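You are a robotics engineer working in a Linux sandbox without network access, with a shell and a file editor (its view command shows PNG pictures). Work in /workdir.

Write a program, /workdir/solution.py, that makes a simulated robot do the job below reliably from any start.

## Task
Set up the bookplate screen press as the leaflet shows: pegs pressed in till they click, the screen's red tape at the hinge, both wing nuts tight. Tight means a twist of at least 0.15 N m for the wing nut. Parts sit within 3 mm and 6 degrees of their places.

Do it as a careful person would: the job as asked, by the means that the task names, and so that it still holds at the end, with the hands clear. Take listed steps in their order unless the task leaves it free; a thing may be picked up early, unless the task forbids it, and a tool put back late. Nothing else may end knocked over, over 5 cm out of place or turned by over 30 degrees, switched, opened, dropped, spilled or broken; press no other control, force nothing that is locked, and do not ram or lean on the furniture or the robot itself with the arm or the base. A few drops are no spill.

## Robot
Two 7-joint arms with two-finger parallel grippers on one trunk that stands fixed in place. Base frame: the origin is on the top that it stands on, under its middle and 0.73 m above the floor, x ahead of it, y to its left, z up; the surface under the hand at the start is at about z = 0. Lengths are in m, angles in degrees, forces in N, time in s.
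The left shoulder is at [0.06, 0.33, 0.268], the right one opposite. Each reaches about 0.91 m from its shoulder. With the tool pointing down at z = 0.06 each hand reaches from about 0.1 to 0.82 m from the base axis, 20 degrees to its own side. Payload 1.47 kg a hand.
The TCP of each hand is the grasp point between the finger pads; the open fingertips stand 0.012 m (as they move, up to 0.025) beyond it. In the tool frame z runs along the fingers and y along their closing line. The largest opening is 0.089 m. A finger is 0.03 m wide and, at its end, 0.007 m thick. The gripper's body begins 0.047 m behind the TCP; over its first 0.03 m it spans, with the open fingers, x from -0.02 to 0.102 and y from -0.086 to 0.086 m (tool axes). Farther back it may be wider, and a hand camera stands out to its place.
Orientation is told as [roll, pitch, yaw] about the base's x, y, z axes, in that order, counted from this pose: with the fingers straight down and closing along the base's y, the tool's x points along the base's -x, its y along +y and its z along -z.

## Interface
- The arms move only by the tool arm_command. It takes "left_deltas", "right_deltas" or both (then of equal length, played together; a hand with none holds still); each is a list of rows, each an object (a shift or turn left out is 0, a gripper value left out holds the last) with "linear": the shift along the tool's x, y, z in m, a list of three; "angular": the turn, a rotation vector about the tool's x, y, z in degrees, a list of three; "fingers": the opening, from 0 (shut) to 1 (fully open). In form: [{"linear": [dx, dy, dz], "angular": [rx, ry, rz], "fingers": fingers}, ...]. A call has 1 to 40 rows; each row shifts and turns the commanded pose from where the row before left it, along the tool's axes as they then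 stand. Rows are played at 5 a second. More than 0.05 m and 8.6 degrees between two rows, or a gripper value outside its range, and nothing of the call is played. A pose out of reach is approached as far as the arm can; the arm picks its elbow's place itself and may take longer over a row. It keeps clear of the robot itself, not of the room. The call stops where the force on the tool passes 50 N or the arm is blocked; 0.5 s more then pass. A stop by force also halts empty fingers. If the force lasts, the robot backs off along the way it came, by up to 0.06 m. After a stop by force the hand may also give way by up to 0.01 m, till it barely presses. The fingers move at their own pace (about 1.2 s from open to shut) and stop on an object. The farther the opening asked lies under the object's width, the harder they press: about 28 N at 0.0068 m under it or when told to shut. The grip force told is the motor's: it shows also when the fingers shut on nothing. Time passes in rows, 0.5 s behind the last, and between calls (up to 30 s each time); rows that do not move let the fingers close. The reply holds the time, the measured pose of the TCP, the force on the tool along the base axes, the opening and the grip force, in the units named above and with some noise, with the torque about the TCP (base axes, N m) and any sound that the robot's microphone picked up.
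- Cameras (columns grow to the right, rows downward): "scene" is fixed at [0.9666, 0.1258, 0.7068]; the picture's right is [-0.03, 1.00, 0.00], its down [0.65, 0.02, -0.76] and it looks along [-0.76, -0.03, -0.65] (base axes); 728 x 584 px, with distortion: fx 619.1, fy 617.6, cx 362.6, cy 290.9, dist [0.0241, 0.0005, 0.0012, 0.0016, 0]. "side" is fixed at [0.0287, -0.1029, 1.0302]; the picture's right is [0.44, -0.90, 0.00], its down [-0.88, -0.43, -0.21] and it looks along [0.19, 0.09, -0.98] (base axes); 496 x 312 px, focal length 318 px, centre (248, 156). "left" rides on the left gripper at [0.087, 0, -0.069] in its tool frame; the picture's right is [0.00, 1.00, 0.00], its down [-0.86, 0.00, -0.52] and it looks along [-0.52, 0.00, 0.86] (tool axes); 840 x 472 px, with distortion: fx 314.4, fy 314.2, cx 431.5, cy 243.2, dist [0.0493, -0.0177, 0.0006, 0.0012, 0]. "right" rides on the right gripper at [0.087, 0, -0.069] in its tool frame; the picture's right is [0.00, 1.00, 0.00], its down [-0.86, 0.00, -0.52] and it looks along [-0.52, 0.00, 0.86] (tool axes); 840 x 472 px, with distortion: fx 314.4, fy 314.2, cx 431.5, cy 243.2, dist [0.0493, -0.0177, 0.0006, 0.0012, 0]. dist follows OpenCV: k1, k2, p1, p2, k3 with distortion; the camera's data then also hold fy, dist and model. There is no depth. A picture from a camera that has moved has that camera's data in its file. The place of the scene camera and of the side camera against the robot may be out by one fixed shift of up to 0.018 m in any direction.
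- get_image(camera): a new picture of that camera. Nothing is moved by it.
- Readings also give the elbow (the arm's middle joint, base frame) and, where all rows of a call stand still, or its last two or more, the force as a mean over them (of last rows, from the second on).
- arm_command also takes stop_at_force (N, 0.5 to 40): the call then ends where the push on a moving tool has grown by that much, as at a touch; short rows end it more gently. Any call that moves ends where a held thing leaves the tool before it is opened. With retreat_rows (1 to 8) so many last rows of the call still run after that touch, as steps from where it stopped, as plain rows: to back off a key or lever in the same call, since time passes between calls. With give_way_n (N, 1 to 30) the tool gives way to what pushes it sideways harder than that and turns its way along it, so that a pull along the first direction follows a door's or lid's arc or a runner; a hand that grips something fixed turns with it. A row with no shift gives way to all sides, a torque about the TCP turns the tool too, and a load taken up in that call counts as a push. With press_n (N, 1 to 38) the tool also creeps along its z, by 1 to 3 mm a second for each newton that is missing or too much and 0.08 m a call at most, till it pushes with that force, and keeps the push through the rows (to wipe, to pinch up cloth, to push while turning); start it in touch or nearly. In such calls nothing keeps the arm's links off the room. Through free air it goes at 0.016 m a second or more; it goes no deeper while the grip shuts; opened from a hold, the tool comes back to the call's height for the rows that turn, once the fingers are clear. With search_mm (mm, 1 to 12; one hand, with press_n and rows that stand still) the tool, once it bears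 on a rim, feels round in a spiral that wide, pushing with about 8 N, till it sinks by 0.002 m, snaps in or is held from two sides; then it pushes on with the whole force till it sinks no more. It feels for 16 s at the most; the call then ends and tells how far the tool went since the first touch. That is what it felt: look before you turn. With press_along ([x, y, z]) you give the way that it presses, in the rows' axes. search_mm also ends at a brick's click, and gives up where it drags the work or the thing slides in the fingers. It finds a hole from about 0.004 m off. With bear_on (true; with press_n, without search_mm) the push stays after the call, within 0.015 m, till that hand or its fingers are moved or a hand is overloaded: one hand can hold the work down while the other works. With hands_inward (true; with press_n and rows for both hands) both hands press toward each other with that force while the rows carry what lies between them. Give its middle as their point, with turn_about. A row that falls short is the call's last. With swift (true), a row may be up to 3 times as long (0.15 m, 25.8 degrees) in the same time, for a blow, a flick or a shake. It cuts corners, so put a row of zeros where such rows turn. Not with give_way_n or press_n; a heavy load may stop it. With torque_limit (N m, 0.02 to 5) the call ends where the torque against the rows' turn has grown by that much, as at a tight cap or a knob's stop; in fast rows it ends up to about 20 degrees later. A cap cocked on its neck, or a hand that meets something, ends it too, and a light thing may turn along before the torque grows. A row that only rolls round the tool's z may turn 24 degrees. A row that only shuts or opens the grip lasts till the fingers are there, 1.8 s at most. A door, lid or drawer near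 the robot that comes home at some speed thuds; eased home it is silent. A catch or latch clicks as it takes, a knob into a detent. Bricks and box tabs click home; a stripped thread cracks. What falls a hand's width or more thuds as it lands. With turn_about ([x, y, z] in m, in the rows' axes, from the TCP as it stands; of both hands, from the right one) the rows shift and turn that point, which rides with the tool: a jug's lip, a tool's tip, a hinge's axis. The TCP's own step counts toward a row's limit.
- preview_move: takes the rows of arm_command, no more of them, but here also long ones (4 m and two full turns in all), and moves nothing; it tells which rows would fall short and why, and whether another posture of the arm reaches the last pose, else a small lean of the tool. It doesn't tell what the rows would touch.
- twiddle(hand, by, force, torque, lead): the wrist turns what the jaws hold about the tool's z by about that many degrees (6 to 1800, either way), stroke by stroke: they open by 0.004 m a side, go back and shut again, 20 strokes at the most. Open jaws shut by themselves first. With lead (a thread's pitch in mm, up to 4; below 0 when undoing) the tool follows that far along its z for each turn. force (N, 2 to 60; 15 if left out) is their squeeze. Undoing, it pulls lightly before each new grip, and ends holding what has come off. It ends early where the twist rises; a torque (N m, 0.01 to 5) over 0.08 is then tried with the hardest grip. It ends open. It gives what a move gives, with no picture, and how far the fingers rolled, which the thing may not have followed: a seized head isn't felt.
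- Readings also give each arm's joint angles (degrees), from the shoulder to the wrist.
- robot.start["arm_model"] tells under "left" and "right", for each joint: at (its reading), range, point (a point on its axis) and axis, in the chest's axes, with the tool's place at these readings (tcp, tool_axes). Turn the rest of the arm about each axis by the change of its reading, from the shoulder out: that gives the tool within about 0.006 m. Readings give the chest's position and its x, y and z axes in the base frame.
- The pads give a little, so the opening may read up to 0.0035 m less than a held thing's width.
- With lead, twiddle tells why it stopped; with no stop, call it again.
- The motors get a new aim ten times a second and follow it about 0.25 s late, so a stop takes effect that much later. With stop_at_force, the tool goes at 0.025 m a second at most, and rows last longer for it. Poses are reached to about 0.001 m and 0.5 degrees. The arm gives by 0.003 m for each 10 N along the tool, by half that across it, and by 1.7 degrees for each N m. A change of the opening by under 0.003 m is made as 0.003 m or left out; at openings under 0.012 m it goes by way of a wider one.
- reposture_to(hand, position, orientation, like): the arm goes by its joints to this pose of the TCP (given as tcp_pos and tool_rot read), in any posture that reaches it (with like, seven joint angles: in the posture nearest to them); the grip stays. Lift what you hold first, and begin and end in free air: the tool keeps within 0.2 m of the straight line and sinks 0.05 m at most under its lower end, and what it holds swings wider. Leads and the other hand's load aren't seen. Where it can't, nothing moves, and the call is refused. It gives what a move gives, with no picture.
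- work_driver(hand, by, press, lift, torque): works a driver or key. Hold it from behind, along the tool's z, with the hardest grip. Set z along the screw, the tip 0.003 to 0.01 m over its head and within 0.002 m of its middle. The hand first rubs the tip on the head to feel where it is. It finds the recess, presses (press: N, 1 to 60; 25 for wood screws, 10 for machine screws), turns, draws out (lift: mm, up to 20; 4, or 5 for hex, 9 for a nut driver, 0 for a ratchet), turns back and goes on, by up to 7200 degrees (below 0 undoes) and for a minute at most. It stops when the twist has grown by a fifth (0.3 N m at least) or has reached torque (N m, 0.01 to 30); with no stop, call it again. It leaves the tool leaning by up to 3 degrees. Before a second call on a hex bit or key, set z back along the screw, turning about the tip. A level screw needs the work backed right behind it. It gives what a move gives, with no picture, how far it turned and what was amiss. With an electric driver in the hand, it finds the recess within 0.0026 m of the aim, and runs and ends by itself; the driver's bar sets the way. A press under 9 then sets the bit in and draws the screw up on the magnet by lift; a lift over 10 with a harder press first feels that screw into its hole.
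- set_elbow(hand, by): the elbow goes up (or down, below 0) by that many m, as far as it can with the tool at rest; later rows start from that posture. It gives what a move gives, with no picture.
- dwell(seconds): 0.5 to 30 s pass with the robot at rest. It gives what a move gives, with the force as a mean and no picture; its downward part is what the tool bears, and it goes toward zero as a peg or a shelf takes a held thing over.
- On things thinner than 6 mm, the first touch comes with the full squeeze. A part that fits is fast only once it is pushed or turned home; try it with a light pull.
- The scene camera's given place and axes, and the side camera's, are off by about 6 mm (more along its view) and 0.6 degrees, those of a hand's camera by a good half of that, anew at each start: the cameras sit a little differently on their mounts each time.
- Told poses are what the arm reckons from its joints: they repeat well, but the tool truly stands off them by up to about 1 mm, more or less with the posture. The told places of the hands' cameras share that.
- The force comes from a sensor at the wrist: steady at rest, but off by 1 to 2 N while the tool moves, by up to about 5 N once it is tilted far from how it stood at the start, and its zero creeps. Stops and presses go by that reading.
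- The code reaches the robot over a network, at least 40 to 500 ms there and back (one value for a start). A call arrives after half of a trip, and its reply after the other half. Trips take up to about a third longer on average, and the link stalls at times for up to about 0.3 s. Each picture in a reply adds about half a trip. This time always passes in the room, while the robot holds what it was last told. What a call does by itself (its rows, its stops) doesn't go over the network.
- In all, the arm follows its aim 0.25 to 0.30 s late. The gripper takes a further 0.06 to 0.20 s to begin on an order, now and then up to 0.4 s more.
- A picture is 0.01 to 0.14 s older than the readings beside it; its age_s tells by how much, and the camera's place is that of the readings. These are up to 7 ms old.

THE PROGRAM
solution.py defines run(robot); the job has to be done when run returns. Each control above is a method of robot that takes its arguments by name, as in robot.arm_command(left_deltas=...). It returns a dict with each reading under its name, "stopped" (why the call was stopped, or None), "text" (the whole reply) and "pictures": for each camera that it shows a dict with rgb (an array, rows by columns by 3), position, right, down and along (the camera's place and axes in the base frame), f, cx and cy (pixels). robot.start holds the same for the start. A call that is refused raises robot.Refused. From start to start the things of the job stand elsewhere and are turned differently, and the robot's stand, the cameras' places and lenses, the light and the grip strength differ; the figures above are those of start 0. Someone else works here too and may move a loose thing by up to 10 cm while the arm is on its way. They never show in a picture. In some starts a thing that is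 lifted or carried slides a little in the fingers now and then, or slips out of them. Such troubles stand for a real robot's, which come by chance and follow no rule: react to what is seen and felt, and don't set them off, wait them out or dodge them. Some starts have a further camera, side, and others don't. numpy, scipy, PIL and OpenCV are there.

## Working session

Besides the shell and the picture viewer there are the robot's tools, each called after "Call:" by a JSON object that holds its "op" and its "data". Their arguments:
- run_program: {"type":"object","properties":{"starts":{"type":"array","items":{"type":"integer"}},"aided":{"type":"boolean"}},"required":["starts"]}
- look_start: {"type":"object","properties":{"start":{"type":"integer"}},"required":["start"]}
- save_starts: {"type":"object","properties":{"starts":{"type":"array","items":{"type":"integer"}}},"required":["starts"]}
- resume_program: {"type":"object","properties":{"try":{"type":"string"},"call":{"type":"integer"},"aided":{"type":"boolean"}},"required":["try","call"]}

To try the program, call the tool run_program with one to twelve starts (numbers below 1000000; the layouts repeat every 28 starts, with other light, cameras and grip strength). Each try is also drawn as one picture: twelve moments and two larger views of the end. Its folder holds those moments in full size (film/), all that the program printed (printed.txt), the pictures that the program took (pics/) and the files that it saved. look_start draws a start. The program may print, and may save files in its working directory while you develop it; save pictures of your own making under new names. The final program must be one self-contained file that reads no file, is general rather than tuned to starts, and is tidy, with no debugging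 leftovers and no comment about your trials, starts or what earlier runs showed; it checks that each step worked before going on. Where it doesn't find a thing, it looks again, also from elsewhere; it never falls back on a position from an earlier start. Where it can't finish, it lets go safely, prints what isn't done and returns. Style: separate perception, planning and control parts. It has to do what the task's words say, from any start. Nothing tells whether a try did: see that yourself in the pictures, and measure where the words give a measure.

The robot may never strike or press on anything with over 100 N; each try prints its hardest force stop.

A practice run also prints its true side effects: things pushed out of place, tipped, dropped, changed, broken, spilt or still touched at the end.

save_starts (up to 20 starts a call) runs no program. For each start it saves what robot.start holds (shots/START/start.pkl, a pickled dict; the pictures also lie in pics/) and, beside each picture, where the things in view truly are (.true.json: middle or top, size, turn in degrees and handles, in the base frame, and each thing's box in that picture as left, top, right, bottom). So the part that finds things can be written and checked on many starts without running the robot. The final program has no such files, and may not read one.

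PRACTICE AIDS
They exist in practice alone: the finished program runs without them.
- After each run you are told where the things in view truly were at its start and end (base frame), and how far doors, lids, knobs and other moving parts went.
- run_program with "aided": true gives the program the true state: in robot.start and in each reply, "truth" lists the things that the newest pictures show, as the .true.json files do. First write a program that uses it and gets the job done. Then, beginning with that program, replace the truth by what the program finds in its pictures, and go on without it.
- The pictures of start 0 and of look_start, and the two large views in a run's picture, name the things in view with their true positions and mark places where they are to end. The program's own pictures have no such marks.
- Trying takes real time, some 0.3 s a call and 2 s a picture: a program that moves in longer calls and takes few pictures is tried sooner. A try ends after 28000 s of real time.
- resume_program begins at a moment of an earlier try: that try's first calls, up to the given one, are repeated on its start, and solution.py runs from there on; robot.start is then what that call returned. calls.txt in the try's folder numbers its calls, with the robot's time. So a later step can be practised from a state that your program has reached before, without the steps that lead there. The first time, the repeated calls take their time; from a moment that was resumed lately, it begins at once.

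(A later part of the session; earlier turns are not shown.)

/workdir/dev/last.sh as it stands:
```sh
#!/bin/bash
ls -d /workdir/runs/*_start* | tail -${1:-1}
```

```bash
cd /workdir && cat src/50_job.py src/90_run.py
```

```text
# ======================================================================================
# The job
# ======================================================================================

class Scout:
    """Moves the cameras about to find the press and its parts."""

    def __init__(self, rig):
        self.rig, self.bench, self.looks = rig, rig.bench, 0

    def survey(self):
        """Maps the table, and takes some closer looks if parts are still missing then."""
        if not self.bench.loose:
            self._map_table()
        for _ in range(6):
            if any(self.bench.missing(kind) for kind in STEPS):
                self._look_further()

    def _map_table(self):
        """Finds the board, calibrates both cameras on it and looks over the whole table."""
        rig, bench = self.rig, self.bench
        for hand in sorted(rig.hands.values(), key=lambda hand: hand.sign * hand.pose[1, 3]):
            rig.park(hand)
        views = self._find_board()
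        for hand in reversed(rig.hands.values()):
            end = 0.5 + hand.sign * bench.board[1, 3]
            for y in np.linspace(0.1, end, int(np.ceil((end - 0.1) / 0.21)) + 1)[1:]:
                views.append(self._overview(hand, 0.28, y))
            self._calibrate(hand)
        for view in views:
            view.remount(view.camera.mount)
        bench.leaflet = leaflet_blocks(locate_leaflet(views, bench.board))
        bench.discover(views)

    def _overview(self, hand, x, y):
        self.rig.travel(hand, sight_pose((x, hand.sign * y, 0), 0.35, hand.sign * 90, 0))
        return self.rig.look(hand)

    def _find_board(self):
        views = []
        for x, y in ((0.3, 0.1), (0.33, 0.0), (0.27, 0.2)):
            views += [self._overview(hand, x, y) for hand in self.rig.hands.values()]
            for view in views[-2:]:
                if (board := spot_board(view)) is not None:
                    self.bench.set_board(board)
                    return views
        raise Trouble("the press board was not found")

    def _calibrate(self, hand):
        middle = transform(self.bench.board, RINGS.mean(0))
        away = middle - hand.kinematics.base
        bearing = np.degrees(np.arctan2(away[1], away[0]))
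        for distance in (0.23, 0.2):
            views = [self.rig.view_of(middle, distance, bearing + hand.sign * yaw, lean, [hand])
                     for yaw, lean in ((310, 10), (240, 35), (180, 0), (120, 35), (50, 0))]
            board = calibrate(hand.camera, list(filter(None, views)), self.bench.board)
            if board is not None:
                self.bench.board = board
                return
        raise Trouble(f"the {hand.side} camera could not be calibrated on the board's rings")

    def _look_further(self):
        """Takes a close look at an unsure thing, or else where the table has been seen least."""
        def reachable(points):
            return np.min([np.linalg.norm(points - hand.kinematics.base, axis=1)
                           for hand in self.rig.hands.values()], axis=0) < 0.78

        unsure = [thing for thing in self.bench.loose if not thing.sure and thing.visits < 2]
        if unsure and self.looks % 3 < 2:
            thing = max(unsure, key=lambda thing: thing.score - thing.visits)
            thing.visits += 1
            target, distance = thing.middle, 0.19
        else:
            target, distance = self.bench.next_to_see(reachable), 0.24
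        if view := self._new_view(target, distance):
            self.bench.review(view)

    def _new_view(self, target, distance):
        """A picture of a point, each time from another side."""
        self.looks += 1
        return self.rig.view_of(target, distance, 137.5 * self.looks, 15)

    def examine(self, thing):
        """Measures a thing from close by; tells whether it is still there."""
        view = self._new_view(thing.middle, 0.17)
        return not view or self.bench.remeasure(thing, view)

    def check_board(self):
        """Looks for the board again, from higher up, if it did not show in the last close view."""
        middle = transform(self.bench.board, BOARD.middle)
        for yaw in (0, 120, 240):
            if not self.bench.board_showed and (view := self.rig.view_of(middle, 0.33, yaw, 0)):
                self.bench.measure_board([view])
        if not self.bench.board_showed:
            raise Trouble("the press board is no longer found")

    def find(self, kind, looks):
        """Looks round till all things of a kind are surely known; tells whether they are."""
        for _ in range(looks):
            if self.bench.missing(kind):
                self._look_further()
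        return not self.bench.missing(kind)


class Handler:
    """Picks things up, passes them on and lays them down."""
    HEAVIEST = 3.0

    def __init__(self, rig):
        self.rig, self.bench = rig, rig.bench

    def pick_up(self, thing, plan):
        """Grasps a thing; returns the hand, or None if a close look calls for another plan."""
        rig, hand = self.rig, self.rig.hands[plan.side]
        view = rig.approach(plan)
        if not (present := self.bench.remeasure(thing, view)):
            rig.shunned.append(plan.tool)
        self.bench.review(view)
        choices = all_round(thing.kind, [plan.grasp])
        plan = present and rig.planner(hand, thing).pick(thing, choices, near=plan.tool)
        if not plan or thing not in self.bench.loose:
            return None
        hand.grip(plan.opening)
        if abs(thing.roll) > 5:     # the lower wing's tip lies right on the table
            plan.tool = raised(plan.tool, -1 * MM)
        with rig.risking(plan.tool):
            self._grasp(hand, thing, plan)
            self._lift(hand, thing, plan)
        return hand

    def _lift(self, hand, thing, plan):
        """Lifts a grasped thing; it is put back if something heavy comes along."""
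        start = hand.aim
        self.bench.loose.remove(thing)
        for pose in [raised(start, 5 * MM), *way_out(start)[:1 + plan.draws_back]]:
            hand.move(pose, step=10 * MM)
            if np.linalg.norm(hand.force * (0.4, 0.4, 1)) > self.HEAVIEST:
                hand.advance(start)
                self.bench.loose.append(thing)
                hand.let_go(plan.opening)
                raise Trouble(f"the {thing.kind.name} is caught on something")
        hand.check_load()

    @staticmethod
    def _grasp(hand, thing, plan):
        hand.take(plan.tool, plan.grasp, thing.kind.name)
        off = difference(plan.tool, hand.pose)[0] * (1, 0, 1)
        hand.load = Load(thing.kind, invert(plan.tool @ shift(*off)) @ thing.pose, hand.opening,
                         thing.pose)

    def hand_over(self, giver, seat):
        """Passes what a hand holds to the other, in a grasp that can seat it; returns that hand."""
        rig, taker, load = self.rig, self.rig.other(giver), giver.load
        plans = plan_handover(rig.planner(giver), rig.planner(taker), load, seat)
        if not plans:
            raise Trouble(f"the hands cannot meet to pass the {load.kind.name}")
        give, take = plans
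        on_part = invert(give.tool @ load.pose) @ take.tool
        rig.travel(giver, give.tool, give.joints)
        views = [rig.measure_load(giver)]
        pose = offered = giver.pose @ load.pose
        rig.move(taker, backed(pose @ on_part, 2 * STAND_OFF), take.joints)
        taker.grip(take.opening)
        for distance in (2 * STAND_OFF, STAND_OFF, 15 * MM):
            if len(views) > 1 and taker.advance(backed(pose @ on_part, distance)):
                raise Trouble("the hands touched each other")
            views.append(rig.look(taker))
            pose = fit_offered(views, load.kind, offered)
        self._grasp(taker, Thing(load.kind, pose), replace(take, tool=pose @ on_part))
        giver.load, taker.load.rest = None, seat
        giver.grip(give.opening)
        giver.move(backed(giver.aim, 20 * MM), step=5 * MM)
        giver.follow([backed(giver.aim, 2 * STAND_OFF - 20 * MM)])
        taker.rest()
        taker.check_load()
        return taker

    def lay_down(self, hand):
        """Lays what a hand holds on a new, free place, if possible the same way up as before."""
        rig, load, planner = self.rig, hand.load, self.rig.planner(hand)
        places = free_places(rig.planners(), self.bench, load.kind, load.rest[:3, 3])
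        plan = (planner.set_down(load, load.rest, *places)
                or planner.set_down(load, DOWN @ load.pose, *places))
        if not plan:
            raise Trouble(f"there is no place to lay the {load.kind.name} down")
        with rig.risking(plan.tool):
            rig.travel(hand, way_out(plan.tool)[-1], plan.joints)
        hand.rest()
        hand.advance(raised(plan.tool, LIFT))
        hand.check_load()
        hand.lower(plan.tool, 2.0)
        thing = Thing(load.kind, hand.pose @ load.pose)
        self.bench.loose.append(thing)
        hand.let_go(plan.opening)
        view = rig.look(hand)
        self.bench.remeasure(thing, view)
        self.bench.review(view)

    def set_aside(self, thing):
        """Lays a thing so that it is easy to get at; tells whether it can be picked up at all."""
        plan = plan_shift(self.rig.planners(thing), thing)
        if plan and (hand := self.pick_up(thing, plan)):
            tipped = easiest(rightings(thing), hand.pose) @ thing.pose
            hand.load.rest = rigid(tipped[:3, :3], thing.middle)
            self.lay_down(hand)
        return bool(plan)

    def clear(self, hand):
        """Backs a hand off after some trouble, and lays down what it still holds."""
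        if hand.load:
            hand.rest()
            hand.load.width = min(hand.load.width, hand.opening)    # it may only have turned
            if hand.opening < 1.5 * MM:
                self.bench.lose(hand.load.kind, hand.pose[:3, 3])
                hand.load = None
        if hand.load_dangles:
            self.release(hand)
        elif hand.load:
            if hand.pose[2, 3] < 0.16 and hand.advance(raised(hand.aim, 35 * MM)):
                hand.advance(backed(hand.aim, STAND_OFF))
            self.lay_down(hand)
        elif hand.pose[2, 3] < 0.2:
            hand.advance(backed(hand.aim, STAND_OFF))

    def release(self, hand):
        """Lowers what a hand holds onto whatever is under it and lets go."""
        if hand.load:
            self.bench.lose(hand.load.kind, hand.pose[:3, 3])
            hand.advance(raised(hand.aim, -hand.aim[2, 3]))
            hand.let_go(hand.opening + 10 * MM)


class Setter:
    """Sets parts into their seats on the press and makes them fast."""
    PEG_PUSH, SCREEN_PUSH = 40.0, 4.0
    TORQUE = 0.35

    def __init__(self, rig):
        self.rig, self.bench = rig, rig.bench

    def place(self, hand, seat):
        """Brings what a hand holds into a seat and leaves it there."""
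        kind = hand.load.kind
        try:
            plan = self._insert(hand, seat)
        except Trouble:
            beside = np.linalg.norm((hand.pose - self.bench.board @ seat)[:2, 3])
            if not hand.has_lost_load or beside > 0.14:
                raise
            print(f"The {kind.name} slipped out of the fingers over its place.")
            return self._check_fallen(hand, seat)
        part = self.bench.add_part(kind, seat)
        part.pose = invert(self.bench.board) @ plan.tool @ hand.load.pose
        self._leave(hand, part, plan)

    def _leave(self, hand, part, plan):
        """Lets go of a part and checks it; a peg or the screen is first pushed home."""
        try:
            if part.kind is SCREEN:
                part.fast = hand.slide(self.bench.board[:3, 0], self.SCREEN_PUSH)
            elif part.kind in PEGS:
                if not hand.clicked:
                    hand.lower(plan.tool, self.PEG_PUSH)
                part.fast = hand.clicked
        finally:
            hand.let_go(plan.opening)
        self.confirm(part, hand, part.fast and part.kind in PEGS)

    def _check_fallen(self, hand, seat):
        """Checks whether a part that slipped out over its seat has fallen into it."""
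        kind, hand.load = hand.load.kind, None
        hand.advance(raised(hand.aim, 25 * MM))
        hand.grip(MAX_OPENING / 2)
        self.confirm(self.bench.add_part(kind, seat), hand)

    def _insert(self, hand, seat):
        """Feels for the seat with what a hand holds; returns the plan with the tool's last goal."""
        load, kind = hand.load, hand.load.kind
        plan, board = self._hover(hand, seat)
        height = kind.rims[0]
        for radius in (1.1 * MM, 1.7 * MM, 2.4 * MM):
            for offset in probe_offsets(radius):
                goal = nearest(seating_tools(load, board @ seat), hand.aim)
                aim = shift(*turn("z", heading(goal, 1) - 90)[:2, :2] @ offset) @ goal
                hand.move(raised(aim, height + 2.5 * MM))
                hand.settle()
                hand.rest()
                hand.check_load()
                height = hand.lower(aim, 5.0)
                if kind.play + 1.5 * MM < height < kind.rims[0] - 0.5 * MM and not hand.clicked:
                    height = hand.lower(aim, 12.0)
                if height < kind.entry or hand.clicked:
                    return replace(plan, tool=aim)
                hand.move(raised(aim, height + 2.5 * MM))
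                if not offset.any():
                    excess = height - kind.rims[0]
                    if excess > 1 * MM:
                        load.pose = invert(goal) @ raised(goal @ load.pose, -excess)
                        height -= excess
                    board = self._measure(hand, height_known=excess > -0.5 * MM)
        raise Trouble(f"the {kind.name} did not go into its place")

    def _hover(self, hand, seat):
        """Holds a part over its seat; returns the plan and the board's pose as seen from there."""
        load = hand.load
        for _ in range(3):
            plan = self.rig.planner(hand).put(load, self.bench.board @ seat)
            if not plan:
                raise Trouble(f"the {load.kind.name} cannot be seated as it is held")
            self.rig.travel(hand, raised(plan.tool, load.kind.rims[0] + HOVER), plan.joints)
            board = self._measure(hand)
            goal = nearest(seating_tools(load, board @ seat), plan.tool)
            if close(goal, plan.tool, 5 * MM, 5):
                return plan, board
        raise Trouble(f"the {load.kind.name} does not keep still in the fingers")

    def _measure(self, hand, height_known=False):
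        """Measures the held part and the board; returns the board's pose."""
        view = self.rig.measure_load(hand, height_known)
        board = self.bench.measure_board([view], hand.load_blocks())
        if board is None:
            raise Trouble("the press board does not show")
        return board

    def confirm(self, part, hand=None, felt=False):
        """Checks that a part is in its seat, by the votes of views from several sides.

        A hand that is over it takes the first view. A click or a firm twist counts as one vote.
        """
        middle, lead = transform(self.bench.board, part.middle), int(felt)
        yaw = heading(hand.pose) + 180 if hand else 0
        for swerve in (0, 90, 270, 45, 180):
            if hand and not swerve:
                view = self.rig.look(hand)
            else:
                view = self.rig.view_of(middle, 0.17 + part.kind.shape.radius, yaw + swerve, 25)
            if view:
                lead += 1 if self.bench.inspect(part, view) else -1
            if abs(lead) == 2:
                break
        if lead < 1:
            self.bench.fitted.remove(part)
            self.bench.lose(part.kind, middle)
            raise Trouble(f"the {part.kind.name} is not in its place")

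    def _come_over(self, part, plan):
        """Brings a hand near a part in its seat and measures both it and the board from there."""
        hand = self.rig.hands[plan.side]
        if not self.bench.inspect(part, self.rig.approach(plan)):
            self.confirm(part, hand)
            self.rig.shunned.append(plan.tool)
            raise Trouble(f"the {part.kind.name} did not show clearly")
        return hand

    def push_home(self, part):
        """Takes a new hold of a part that is not quite home in its seat and pushes it there."""
        def present_pose():
            off = invert(part.seat) @ part.pose
            slid = shift(*off[:2, 3]) @ turn("z", heading(off)) if kind.run else np.eye(4)
            return raised(self.bench.board @ part.seat @ slid, kind.play)

        kind = part.kind
        loose = Thing(kind, present_pose())
        plan = cheapest_of(planner.pick(loose, all_round(kind, kind.puts), to_lift=False)
                           for planner in self.rig.planners(part))
        if not plan:
            raise Trouble(f"no hand can get at the {kind.name}")
        hand, hold = self._come_over(part, plan), invert(loose.pose) @ plan.tool
        with self.rig.risking(plan.tool):
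            hand.take(present_pose() @ hold, plan.grasp, kind.name)
        home = self.bench.board @ part.seat @ hold
        if kind.run:
            hand.advance(home)
        hand.relax()
        self._leave(hand, part, replace(plan, tool=home))

    def realign(self, screen):
        """Looks whether the screen has been shifted since it was set in, and pushes it back."""
        middle = transform(self.bench.board, screen.middle)
        if view := self.rig.view_of(middle, 0.27, heading(self.bench.board), 15):
            self.bench.inspect(screen, view)
        if not screen.fast:
            self.push_home(screen)

    def tighten(self, nut):
        """Runs a wing nut down its stud by half turns till it takes the torque."""
        rig, bench = self.rig, self.bench
        plan = rig.handiest(planner.screw(bench.board @ nut.seat) for planner in rig.planners(nut))
        if not plan:
            raise Trouble("no hand can turn the wing nut")

        def hold():
            """The tool pose that holds the nut as it stands now."""
            angle = (heading(plan.tool) - heading(bench.board @ nut.pose) + 90) % 180 - 90
            axis = transform(bench.board, nut.seat[:3, 3])
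            return shift(*axis[:2] - plan.tool[:2, 3], nut.height) @ plan.tool @ turn("z", angle)

        hand = self._come_over(nut, replace(plan, tool=hold()))
        hand.move(raised(hold(), STAND_OFF))
        hand.take(hold(), NUT_GRIP, NUT.name)
        try:
            tight = self._run_down(hand, plan.tool)
        finally:
            hand.let_go(WING_ROOM)
        self.confirm(nut, hand, tight)
        nut.fast = tight and nut.height < 3 * MM
        if not nut.fast:
            raise Trouble(f"the wing nut is not tight, {nut.height / MM:.1f} mm above its seat")

    def _run_down(self, hand, middle):
        """Turns a held nut by strokes about a middle pose; tells whether it took the torque."""
        def rest_of_stroke():
            return 90 - difference(middle, hand.aim)[1][2]

        for stroke in range(20):
            hand.relax(3.0 if stroke < 2 else 1.0)
            if (hand.roll(rest_of_stroke(), THREAD_LEAD, 0.8 * self.TORQUE)
                    and hand.wrench(rest_of_stroke() + 10, self.TORQUE)):
                return True
            hand.regrip(-180, WING_ROOM)
        return False


class Job:
    """Sets the parts on the press one after the other."""
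    ATTEMPTS = 16

    def __init__(self, robot):
        self.rig = Rig(robot)
        self.bench, self.scout = self.rig.bench, Scout(self.rig)
        self.handler, self.setter = Handler(self.rig), Setter(self.rig)
        self.troubles = Trouble, robot.Refused, ValueError, cv2.error
        self.looked_under = False

    def steps(self):
        """Each step's name with the action that does it."""
        yield "finding the press and its parts", self.scout.survey
        for kind in STEPS:
            for number, seat in enumerate(kind.seats, 1):
                name = f"{kind.name} {number}" if len(kind.seats) > 1 else kind.name
                yield name, partial(self.install, kind, seat)

    def attempt(self, name, action):
        """Tries a step till it works; tells whether it did."""
        for _ in range(self.ATTEMPTS):
            try:
                action()
                return True
            except self.troubles as trouble:
                print(f"{name}: {trouble}")
                self.recover()
        return False

    def install(self, kind, seat):
        """Sets a part into a seat and makes it fast, going on from where a try broke off."""
        self.scout.check_board()
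        if part := self.bench.part_in(seat):
            self.setter.confirm(part)
        else:
            if kind is SCREEN:
                self.make_room(kind, self.bench.board @ seat)
            self.setter.place(self.fetch(kind, self.bench.board @ seat), seat)
        if seat is NUT.seats[0]:
            self.setter.realign(self.bench.part_in(SCREEN.seats[0]))
        part = self.bench.part_in(seat)
        if not part.fast:
            (self.setter.tighten if kind is NUT else self.setter.push_home)(part)

    def fetch(self, kind, seat):
        """Gets a thing of a kind into a grasp that can seat it; returns the hand.

        One that has fallen onto something is taken first, since it may be in the way.
        """
        for hand in self.rig.hands.values():
            if hand.load:
                self.handler.clear(hand)
        for _ in range(8):
            self.search(kind)
            wanted = self.bench.known(kind)
            wanted = [thing for thing in wanted if thing.floor and thing.sure] or wanted
            plans = {thing: plan for thing in wanted
                     if (plan := plan_fetch(self.rig.planners(thing), thing, seat))}
            if not plans:
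                self.make_way(wanted, seat)
                continue
            thing = min(plans, key=lambda thing: (not thing.sure, plans[thing].cost))
            if hand := self.handler.pick_up(thing, plans[thing]):
                return self.handler.hand_over(hand, seat) if plans[thing].passed_on else hand
        raise Trouble(f"no {kind.name} could be picked up")

    def search(self, kind):
        """Looks for the missing things of a kind; they may lie under a fallen squeegee."""
        if not self.scout.find(kind, 6):
            for thing in self.bench.known(SQUEEGEE):
                if slant(thing.pose) > 45 and not self.looked_under:
                    self.looked_under = True
                    self.bench.doubt(thing.middle)
                    self.handler.set_aside(thing)
            if not self.scout.find(kind, 16) and not self.bench.known(kind):
                raise Trouble(f"no {kind.name} was found")

    def make_room(self, kind, seat):
        """Moves the things at which no hand could get once a part is in a seat."""
        def shut_in(thing):
            return not plan_shift(self.rig.planners(thing, blocks), thing)

        later = STEPS[STEPS.index(kind) + 1:]
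        blocks = [replace(block, radius=5 * MM) for block in kind.shape.blocks(seat)]
        for _ in range(6):
            things = [thing for thing in self.bench.loose if thing.kind in later and thing.sure]
            if not (thing := next(filter(shut_in, things), None)):
                break
            if self.scout.examine(thing):
                self.handler.set_aside(thing)
            self.scout.find(thing.kind, 3)

    def make_way(self, wanted, seat):
        """Moves a thing that cannot be fetched from where it lies, or else what is in the way."""
        kind = wanted[0].kind
        seatable = any(planner.put(nominal_load(kind, grasp), seat)
                       for planner in self.rig.planners() for grasp in kind.puts)
        places = np.array([thing.middle for thing in wanted] if seatable else [seat[:3, 3]])
        neighbours = {thing: min(block.distance(places).min() for block in thing.blocks)
                      for thing in self.bench.loose if thing.kind.seats}
        for thing in sorted(neighbours, key=neighbours.get):
            if neighbours[thing] < 0.1 and self.handler.set_aside(thing):
                return
        for thing in wanted:
            self.bench.forget(thing)
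        raise Trouble(f"no hand can bring the {kind.name} from where it lies to its place")

    def recover(self):
        """Brings both hands clear and empty, so that a step can begin anew."""
        for hand in sorted(self.rig.hands.values(), key=lambda hand: bool(hand.load)):
            for remedy in (self.handler.clear,) * 3 + (self.handler.release,):
                try:
                    remedy(hand)
                    break
                except self.troubles as trouble:
                    print(f"clearing the {hand.side} hand: {trouble}")

    def finish(self):
        """Parks both hands."""
        for hand in self.rig.hands.values():
            self.attempt(f"parking the {hand.side} hand", partial(self.rig.park, hand))


def run(robot):
    job = Job(robot)
    steps = list(job.steps())
    while steps and job.attempt(*steps[0]):
        steps.pop(0)
    job.finish()
    print("Not done: " + ", ".join(name for name, _ in steps) if steps else "The press is set up.")
```

```bash
cd /workdir && cat src/20_perception.py src/10_shapes.py; cat dev/lib4.py
```

```text
# ======================================================================================
# Perception
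# ======================================================================================

EDGE_STEP = 0.03

# Ranges of hue, saturation and value, with the press board as white.
PAINTS = {"yellow": ((42, 62), (0.55, 1), (0.3, 9)),
          "black": ((0, 360), (0, 0.45), (0, 0.3)),
          "red": ((345, 372), (0.35, 1), (0.25, 9)),
          "teal": ((180, 205), (0.25, 1), (0.2, 9)),
          "blue": ((206, 235), (0.25, 1), (0.2, 9)),
          "white": ((0, 360), (0, 0.18), (0.55, 9)),
          "steel": ((0, 360), (0, 0.22), (0.25, 9)),
          "pine": ((30, 48), (0.25, 0.62), (0.7, 9)),
          "beech": ((17, 33), (0.35, 1), (0.15, 9)),
          "orange": ((17, 38), (0.62, 1), (0.2, 9))}
GREYS = {"black", "white", "steel"}


@dataclass
class Camera:
    """What is known of a hand camera beyond its told data.

    The mount is its offset from its told place (shift and rotation vector); white is the colour
    in which it shows the press board.
    """
    mount: np.ndarray = field(default_factory=lambda: np.zeros(6))
    white: np.ndarray = field(default_factory=lambda: np.full(3, 180.0))


class View:
    """A picture of a hand camera with the geometry to measure in it.

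    robot lists the blocks of the robot's other parts as they stood at that moment.
    """

    def __init__(self, picture, tool, opening, camera, robot=()):
        self.rgb = picture["rgb"]
        axes = np.array([picture["right"], picture["down"], picture["along"]]).T
        self.told = rigid(Rotation.from_matrix(axes).as_matrix(), picture["position"])
        self.focus = np.array([picture["f"], picture.get("fy", picture["f"])])
        self.middle = np.array([picture["cx"], picture["cy"]])
        self.lens = np.array(picture.get("dist", np.zeros(5)), float)
        self.tool, self.opening, self.camera = tool, opening, camera
        self.robot = list(robot)
        self.remount(camera.mount)

    def remount(self, mount):
        self.pose = self.told @ nudge(mount)

    def carried_to(self, tool):
        """The same picture as if it had been taken with the tool at another pose."""
        view = copy.copy(self)
        view.pose, view.tool, view.robot = tool @ invert(self.tool) @ self.pose, tool, []
        return view

    def without(self, blocks):
        """The same picture with what some blocks cover left out of account."""
        view = copy.copy(self)
        view.free = self.free * (1 - self.cover([block.corners for block in blocks]))
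        return view

    @property
    def eye(self):
        return self.pose[:3, 3]

    def project(self, points):
        local = (np.asarray(points) - self.eye) @ self.pose[:3, :3]
        flat = np.clip(local[..., :2] / np.maximum(local[..., 2:], MM), -30, 30)
        x, y = flat[..., 0], flat[..., 1]
        k1, k2, p1, p2, k3 = self.lens
        square = np.minimum(x * x + y * y, 3.0)
        radial = 1 + square * (k1 + square * (k2 + square * k3))
        bent = np.stack([x * radial + 2 * p1 * x * y + p2 * (square + 2 * x * x),
                         y * radial + 2 * p2 * x * y + p1 * (square + 2 * y * y)], -1)
        return bent * self.focus + self.middle

    def rays(self, pixels):
        bent = (np.reshape(pixels, (-1, 1, 2)) - self.middle) / self.focus
        flat = cv2.undistortPoints(bent, np.eye(3), self.lens).reshape(-1, 2)
        return np.c_[flat, np.ones(len(flat))] @ self.pose[:3, :3].T

    def ground(self, pixels, height):
        """Where the lines of sight of some pixels meet a level plane."""
        rays = self.rays(pixels)
        return self.eye + rays * ((height - self.eye[2]) / rays[:, 2:])

    def sample(self, image, points):
        """Looks up a grid of points in an image of this view; outside it reads zero."""
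        return look_up(image, self.project(points))

    def cover(self, solids, grow=0):
        """The mask of the pixels that some convex solids cover."""
        mask = np.zeros(self.rgb.shape[:2], np.uint8)
        shares = np.linspace(0, 1, 9)[:, None, None, None]
        for corners in solids:
            if len(corners) <= 8:
                corners = (corners * shares + corners[:, None] * (1 - shares)).reshape(-1, 3)
            corners = corners[(corners - self.eye) @ self.pose[:3, 2] > 0.01]
            if len(corners) > 2:
                hull = cv2.convexHull(np.int32(self.project(corners) * 8))
                cv2.fillConvexPoly(mask, hull, 1, shift=3)
        return cv2.dilate(mask, disc(grow)) if grow else mask

    def patch(self, paint, seed):
        """The mask of the areas of a colour that touch another mask."""
        labels = cv2.connectedComponents(self.paints[paint] & np.uint8(self.free))[1]
        return np.isin(labels, labels[seed > 0]) & (labels > 0)

    @cached_property
    def free(self):
        """The mask of the pixels that the own hand leaves free."""
        hand = finger_boxes(self.opening) + HAND_BOXES[:1]
        mask = 1 - self.cover([transform(self.tool, corners) for corners in hand], 3)
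        return np.float32(np.pad(mask[3:-3, 3:-3], 3))

    def shows(self, points, blocks=()):
        """Which points are in the picture and not hidden by the hand or by some blocks."""
        if not len(points):
            return np.zeros(0, bool)
        shown = self.sample(self.free, points[None])[0] > 0.99
        for block in blocks:
            shown &= ~block.hides(points, self.eye)
        return shown

    @cached_property
    def tones(self):
        """The picture, a little smoothed, with the dark tones spread out."""
        return cv2.GaussianBlur(np.float32(self.rgb / self.camera.white) ** 0.7, (0, 0), 0.6)

    @cached_property
    def edges(self):
        """How sharp an edge runs through each pixel, as a vector at twice its normal's angle."""
        dx, dy = (cv2.Scharr(self.tones, -1, *order) / 32 for order in ((1, 0), (0, 1)))
        doubled = np.dstack([(dx * dx - dy * dy).sum(2), (2 * dx * dy).sum(2)])
        return doubled / (np.linalg.norm(doubled, axis=2, keepdims=True) + EDGE_STEP ** 2)

    @cached_property
    def paints(self):
        """A mask for each paint."""
        balanced = cv2.GaussianBlur(np.float32(self.rgb / self.camera.white), (0, 0), 0.7)
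        hue, saturation, value = cv2.split(cv2.cvtColor(balanced, cv2.COLOR_RGB2HSV))
        return {name: np.uint8(((hue - hues[0]) % 360 <= hues[1] - hues[0])
                                 & (saturations[0] <= saturation) & (saturation <= saturations[1])
                                 & (values[0] <= value) & (value <= values[1]))
                for name, (hues, saturations, values) in PAINTS.items()}


def look_up(image, pixels):
    """Reads an image at a grid of pixels; outside it reads zero."""
    return cv2.remap(np.asarray(image, np.float32), np.float32(pixels), None, cv2.INTER_LINEAR)


def disc(radius):
    return cv2.getStructuringElement(cv2.MORPH_ELLIPSE, (2 * radius + 1,) * 2)


def level_grid(middle, half, pitch):
    """A level, square grid of points; rows run along x, columns along y."""
    ticks = np.arange(-round(half / pitch), round(half / pitch) + 1) * pitch
    x, y = np.meshgrid(ticks, ticks, indexing="ij")
    return np.stack([x, y, 0 * x], -1) + middle


def ring_match(view, grid, pitch):
    """How well the surroundings of each grid point look like one of the board's printed rings."""
    radii = np.linalg.norm(level_grid(np.zeros(3), 12 * MM, pitch), axis=2)
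    pattern = 1 - np.exp(-((radii - RING_RADIUS) / (1.1 * MM + 0.3 * pitch)) ** 2)
    pattern[radii < 3 * MM] = 0
    patch = cv2.copyMakeBorder(view.sample(view.rgb[..., 2], grid), *[len(radii) // 2] * 4,
                               cv2.BORDER_REPLICATE)
    return cv2.matchTemplate(patch, pattern.astype(np.float32), cv2.TM_CCOEFF_NORMED)


def spot_board(view):
    """The rough pose of the empty board from the pattern of its rings, or None."""
    pitch = 1 * MM
    grid = level_grid(np.r_[view.eye[:2], BOARD_TOP], 0.33, pitch)
    match = ring_match(view, grid, pitch) * (view.sample(view.free, grid) > 0.99)
    match = np.clip(cv2.dilate(match, disc(2)) - 0.3, 0, 0.35)
    middle, best = RINGS.mean(0) * (1, 1, 0), (0, None)
    for yaw in range(-40, 41, 2):
        steps = np.rint(transform(turn("z", yaw), RINGS - middle)[:, :2] / pitch).astype(int)
        total = cv2.blur(sum(np.roll(match, -step, (0, 1)) for step in steps), (3, 3))
        if total.max() > best[0]:
            place = grid.reshape(-1, 3)[total.argmax()] * (1, 1, 0)
            best = (total.max(), shift(*place) @ turn("z", yaw) @ shift(*-middle))
    return best[1] if best[0] > 1.1 else None


def measure_ring(view, guess):
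    """The pixel of the middle of the ring near a point, or None."""
    pitch = 0.5 * MM
    grid = level_grid(guess, 24 * MM, pitch)
    match = ring_match(view, grid, pitch)
    if match.max() < 0.55:
        return None
    middle = grid.reshape(-1, 3)[match.argmax()].copy()
    angles = np.linspace(0, 2 * np.pi, 48, endpoint=False)
    spokes = np.c_[np.cos(angles), np.sin(angles), 0 * angles]
    radii = RING_RADIUS + np.linspace(-3, 3, 61) * MM
    for _ in range(3):
        profiles = view.sample(view.rgb[..., 2], middle + spokes[:, None] * radii[:, None])
        ink = np.percentile(profiles, 80, axis=1)[:, None] - profiles
        ink = np.maximum(ink - 0.25 * ink.max(1, keepdims=True), 1e-6)
        found = (ink * radii).sum(1) / ink.sum(1)
        design = spokes + (0, 0, 1)
        circle = np.linalg.lstsq(design, found, rcond=None)[0]
        middle[:2] += circle[:2]
    return view.project(middle) if np.std(design @ circle - found) < 0.3 * MM else None


def calibrate(camera, views, board):
    """Finds a camera's mount and white from several views of the empty board.

    Returns the board's pose as this camera's arm reckons it, or None if the views do not agree.
    """
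    sightings = [(view, ring, pixel) for view in views for ring in RINGS
                 if (pixel := measure_ring(view, transform(board, ring))) is not None]
    if len(sightings) < 12:
        return None
    spreads = np.array([4 * MM] * 3 + [0.01] * 3 + [0.05, 0.05, 1 * MM, 0.1])

    def moved(values):
        return board @ nudge(np.r_[values[6:9], 0, 0, values[9]])

    def misses(values):
        for view in views:
            view.remount(values[:6])
        errors = [view.project(transform(moved(values), ring)) - pixel
                  for view, ring, pixel in sightings]
        return np.r_[np.ravel(errors) / 0.4, values / spreads]

    solution = least_squares(misses, np.zeros(10), x_scale=spreads, loss="soft_l1")
    if np.median(np.abs(misses(solution.x))) > 2:
        return None
    camera.mount, board = solution.x[:6], moved(solution.x)
    blank = transform(board, level_grid((-0.16, -0.02, BOARD_TOP), 20 * MM, 2 * MM))
    colours = np.concatenate([view.sample(view.rgb, blank) for view in views])
    camera.white = np.median(colours, axis=(0, 1))
    return board


# ======================================================================================
# Dimensions
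# ======================================================================================

# ---- The robot

MAX_OPENING = 89 * MM
PAD_HALF_WIDTH = 15.5 * MM
CAMERA_SEAT = np.array([87, 0, -69]) * MM
HAND_BOXES = [box((-24, 24), (-53, 53), (-65, -42)),
              box((-37, 37), (-55, 55), (-150, -65)),
              box((72, 103), (-18, 18), (-112, -61)),
              box((37, 72), (-18, 18), (-130, -85)),
              box((-55, -37), (-16, 16), (-122, -82))]
MAST = [Block.around(np.eye(4), box((-2, 2), (-2, 2), (-50, 0)), 47 * MM),
        Block.around(np.eye(4), box((-100, 70), (-25, 25), (88, 108))),
        Block.around(np.eye(4), box((-32, 32), (-32, 32), (30, 90))),
        Block.around(shift(z=0.1) @ turn("y", -12), box((-18, 18), (-16, 16), (0, 900)))]
TABLE = Block.around(np.eye(4), box((-500, 1000), (-1000, 1000), (-100, 0)))


def finger_reach(opening):
    """How far the fingertips stand beyond the TCP; they swing on 55 mm links."""
    return 25.4 * MM - 55 * MM + np.sqrt((55 * MM) ** 2 - (opening / 2 - 9 * MM) ** 2)


def finger_boxes(opening):
    """Pad, backing and knuckle of both fingers in the tool frame."""
    side, tip = opening / 2 / MM, finger_reach(opening) / MM
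    return [box(x, sign * (side + np.array(y)), tip + np.array(z))
            for x, y, z in (((-15.5, 15.5), (0, 7), (-42, 0)),
                            ((-9, 9), (7, 13), (-50, -8)),
                            ((-15, 15), (0, 19), (-70, -42)),
                            ((-12, 12), (19, 50 - side / 5), (-88, -56)))
            for sign in (1, -1)]


# ---- The press board. Its frame lies on the table under the middle of the hinge; x points from
# the pegs to the hinge.

BOARD_TOP = 20 * MM
YELLOW_HOLES = np.array([(-85, 25, 20), (-85, -25, 20), (-122, 54, 20)]) * MM
BLACK_HOLES = np.array([(-187, 68, 20), (-187, -68, 20)]) * MM
RINGS = np.vstack([YELLOW_HOLES, BLACK_HOLES])
RING_RADIUS = 8.15 * MM
STUDS = np.array([(-32, 55, 0), (-32, -55, 0)]) * MM
SLOT = np.array([-132, -110, 20]) * MM
TABLE_TOP = box((-530, 270), (-610, 610), [0])


def board_shape():
    solids = [box((-212.2, 10.3), (-125.1, 105.2), (0, 19.9)),
              box((-65, -3), (-89, 89), (31, 34)),
              box((-46, -42.7), (-89, 89), (34, 43)),
              box((-183.8, -80.2), (-121, -99), (20, 32.1)),
              np.vstack([box((-178, -86), (-113.6, -106.4), [32.1]), SLOT + (0, 0, 12.2 * MM)])]
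    for side in (1, -1):
        solids += [box((-65, -46), (side * 86, side * 89), (34, 43)),
                   box((-21.5, -6.5), (side * 39, side * 42), (34, 41)),
                   box((-21.5, -6.5), (side * 68, side * 71), (34, 41)),
                   box((-7, 7), (side * 90.2, side * 101), (20, 39.5)),
                   drum(2.8, (34, 84), (-32, side * 55), 12),
                   drum(2.8, (20, 26), (-122, side * 36), 12)]
    solids += [spot(radius, 20, ring[:2]) for ring in RINGS / MM for radius in (3, 7.1, 9.3)]
    return Shape(3, *[(None, corners) for corners in solids])


BOARD = board_shape()

# ---- The leaflet. Its frame lies under the middle of its lower edge; x points away from the press.

LEAFLET_LEAN = turn("y", 30)
LEAFLET_HALF_WIDTH = 210 * MM


def leaflet_blocks(pose, half_width=LEAFLET_HALF_WIDTH):
    across = (-half_width / MM, half_width / MM)
    return [Block.around(pose @ LEAFLET_LEAN, box((0, 90), across, (0, 307))),
            Block.around(pose, box((0, 195), across, (0, 8)))]
# views from the pictures of an untraced run
exec(open('/workdir/dev/lib3.py').read())
import json
CAM=rigid(Rotation.from_matrix(np.array([[0,1,0],[-.856,0,-.517],[-.517,0,.856]]).T).as_matrix(),CAMERA_SEAT)
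def rawviews(d,job,opening=.089):
    V={}
    for f in sorted(glob.glob(d+'/pics/*.json'),key=lambda f:int(f.split('/')[-1].split('_')[0])):
        n,h=f.split('/')[-1][:-5].split('_')
        if h not in job.rig.hands or not int(n): continue
        p=json.load(open(f)); p['rgb']=cv2.imread(f[:-4]+'png')[...,::-1].copy(); H=job.rig.hands[h]
        v=View(p,np.eye(4),opening,H.camera,job.rig.other(H).kinematics.column()+H.kinematics.column()); v.tool=v.told@invert(CAM); v.side=h; V[int(n)]=v
    return V
```

```bash
cd /workdir && cat runs/054_start339/printed.txt; ls runs/054_start339; ls runs/054_start339/pics | grep png | awk -F_ '$1>=470 && $1<=660' | tr '\n' ' '
```

```text
The screen slipped out of the fingers over its place.
screen: the screen is not in its place
squeegee: the squeegee slipped out of the fingers
The press is set up.
calls.txt
film
film.png
pics
printed.txt
solution.py
472_left.png 490_left.png 494_left.png 501_left.png 514_left.png 517_left.png 521_left.png 525_left.png 532_left.png 540_right.png 550_right.png 563_left.png 570_left.png 574_left.png 581_left.png 584_left.png 588_left.png 603_left.png 624_left.png 629_left.png 641_right.png 654_right.png 
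```

```bash
cd /workdir && python3 -c "
import cv2,numpy as np
ns=['501_left','514_left','517_left','525_left','563_left','581_left','584_left','588_left','603_left','624_left','629_left','641_right']
ims=[]
for n in ns:
    im=cv2.imread('runs/054_start339/pics/'+n+'.png'); im=cv2.resize(im,(630,354)); cv2.putText(im,n,(5,20),0,.7,(0,0,255),2); ims.append(im)
cv2.imwrite('/tmp/m.png',np.vstack([np.hstack(ims[i:i+3]) for i in range(0,12,3)]))
"; sed -n 485,632p runs/054_start339/calls.txt | cut -c1-150 | grep -n -i "image" ; cat dev/lib3.py
```

```text
2:486 611.1 s get_image
9:493 624.2 s get_image
19:503 641.1 s get_image
31:515 664.8 s get_image
38:522 679.5 s get_image
42:526 686.1 s get_image
48:532 696.9 s get_image
51:535 703.1 s get_image
55:539 709.7 s get_image
69:553 732.5 s get_image
90:574 750.4 s get_image
95:579 760.0 s get_image
106:590 776.2 s get_image
119:603 795.2 s get_image
147:631 818.2 s get_image
exec(open('/workdir/dev/lib2.py').read())
import subprocess,time
exec(open('/workdir/dev/spy.py').read())
def last(): return '/workdir/'+subprocess.check_output('/workdir/dev/last.sh').decode().strip().replace('/workdir/','')
class FakeRobot:
    Refused=KeyError
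    def __init__(s,st): s.start=st
def restore(d,k):
    st=pickle.load(open(f'{d}/state{k}.pkl','rb')); job=Job(FakeRobot({**start(int(d.split('start')[-1])%28),**st['start']})); load_state(job,st); return job
class Pics:
    def __init__(s,d,job): s.d=d; s.log=[p for f in sorted(glob.glob(d+'/log*.pkl')) for p in pickle.load(open(f,'rb'))]; s.job=job
    def __getitem__(s,i):
        p=dict(s.log[i]); h=p['hand']; r=p['read']; p['rgb']=cv2.imdecode(p.pop('png'),1); H=s.job.rig.hands[h]; O=s.job.rig.other(H); H.reply=O.reply=r
        v=View(p,H.pose,H.opening,H.camera,O.blocks()+H.kinematics.column()); v.read=r; v.tag=p['tag']; v.side=h; v.truth=p.get('truth'); v.n=p['n']; return v
def near(b,x,y): return min(b.loose,key=lambda t:np.hypot(t.middle[0]*1e3-x,t.middle[1]*1e3-y))
```

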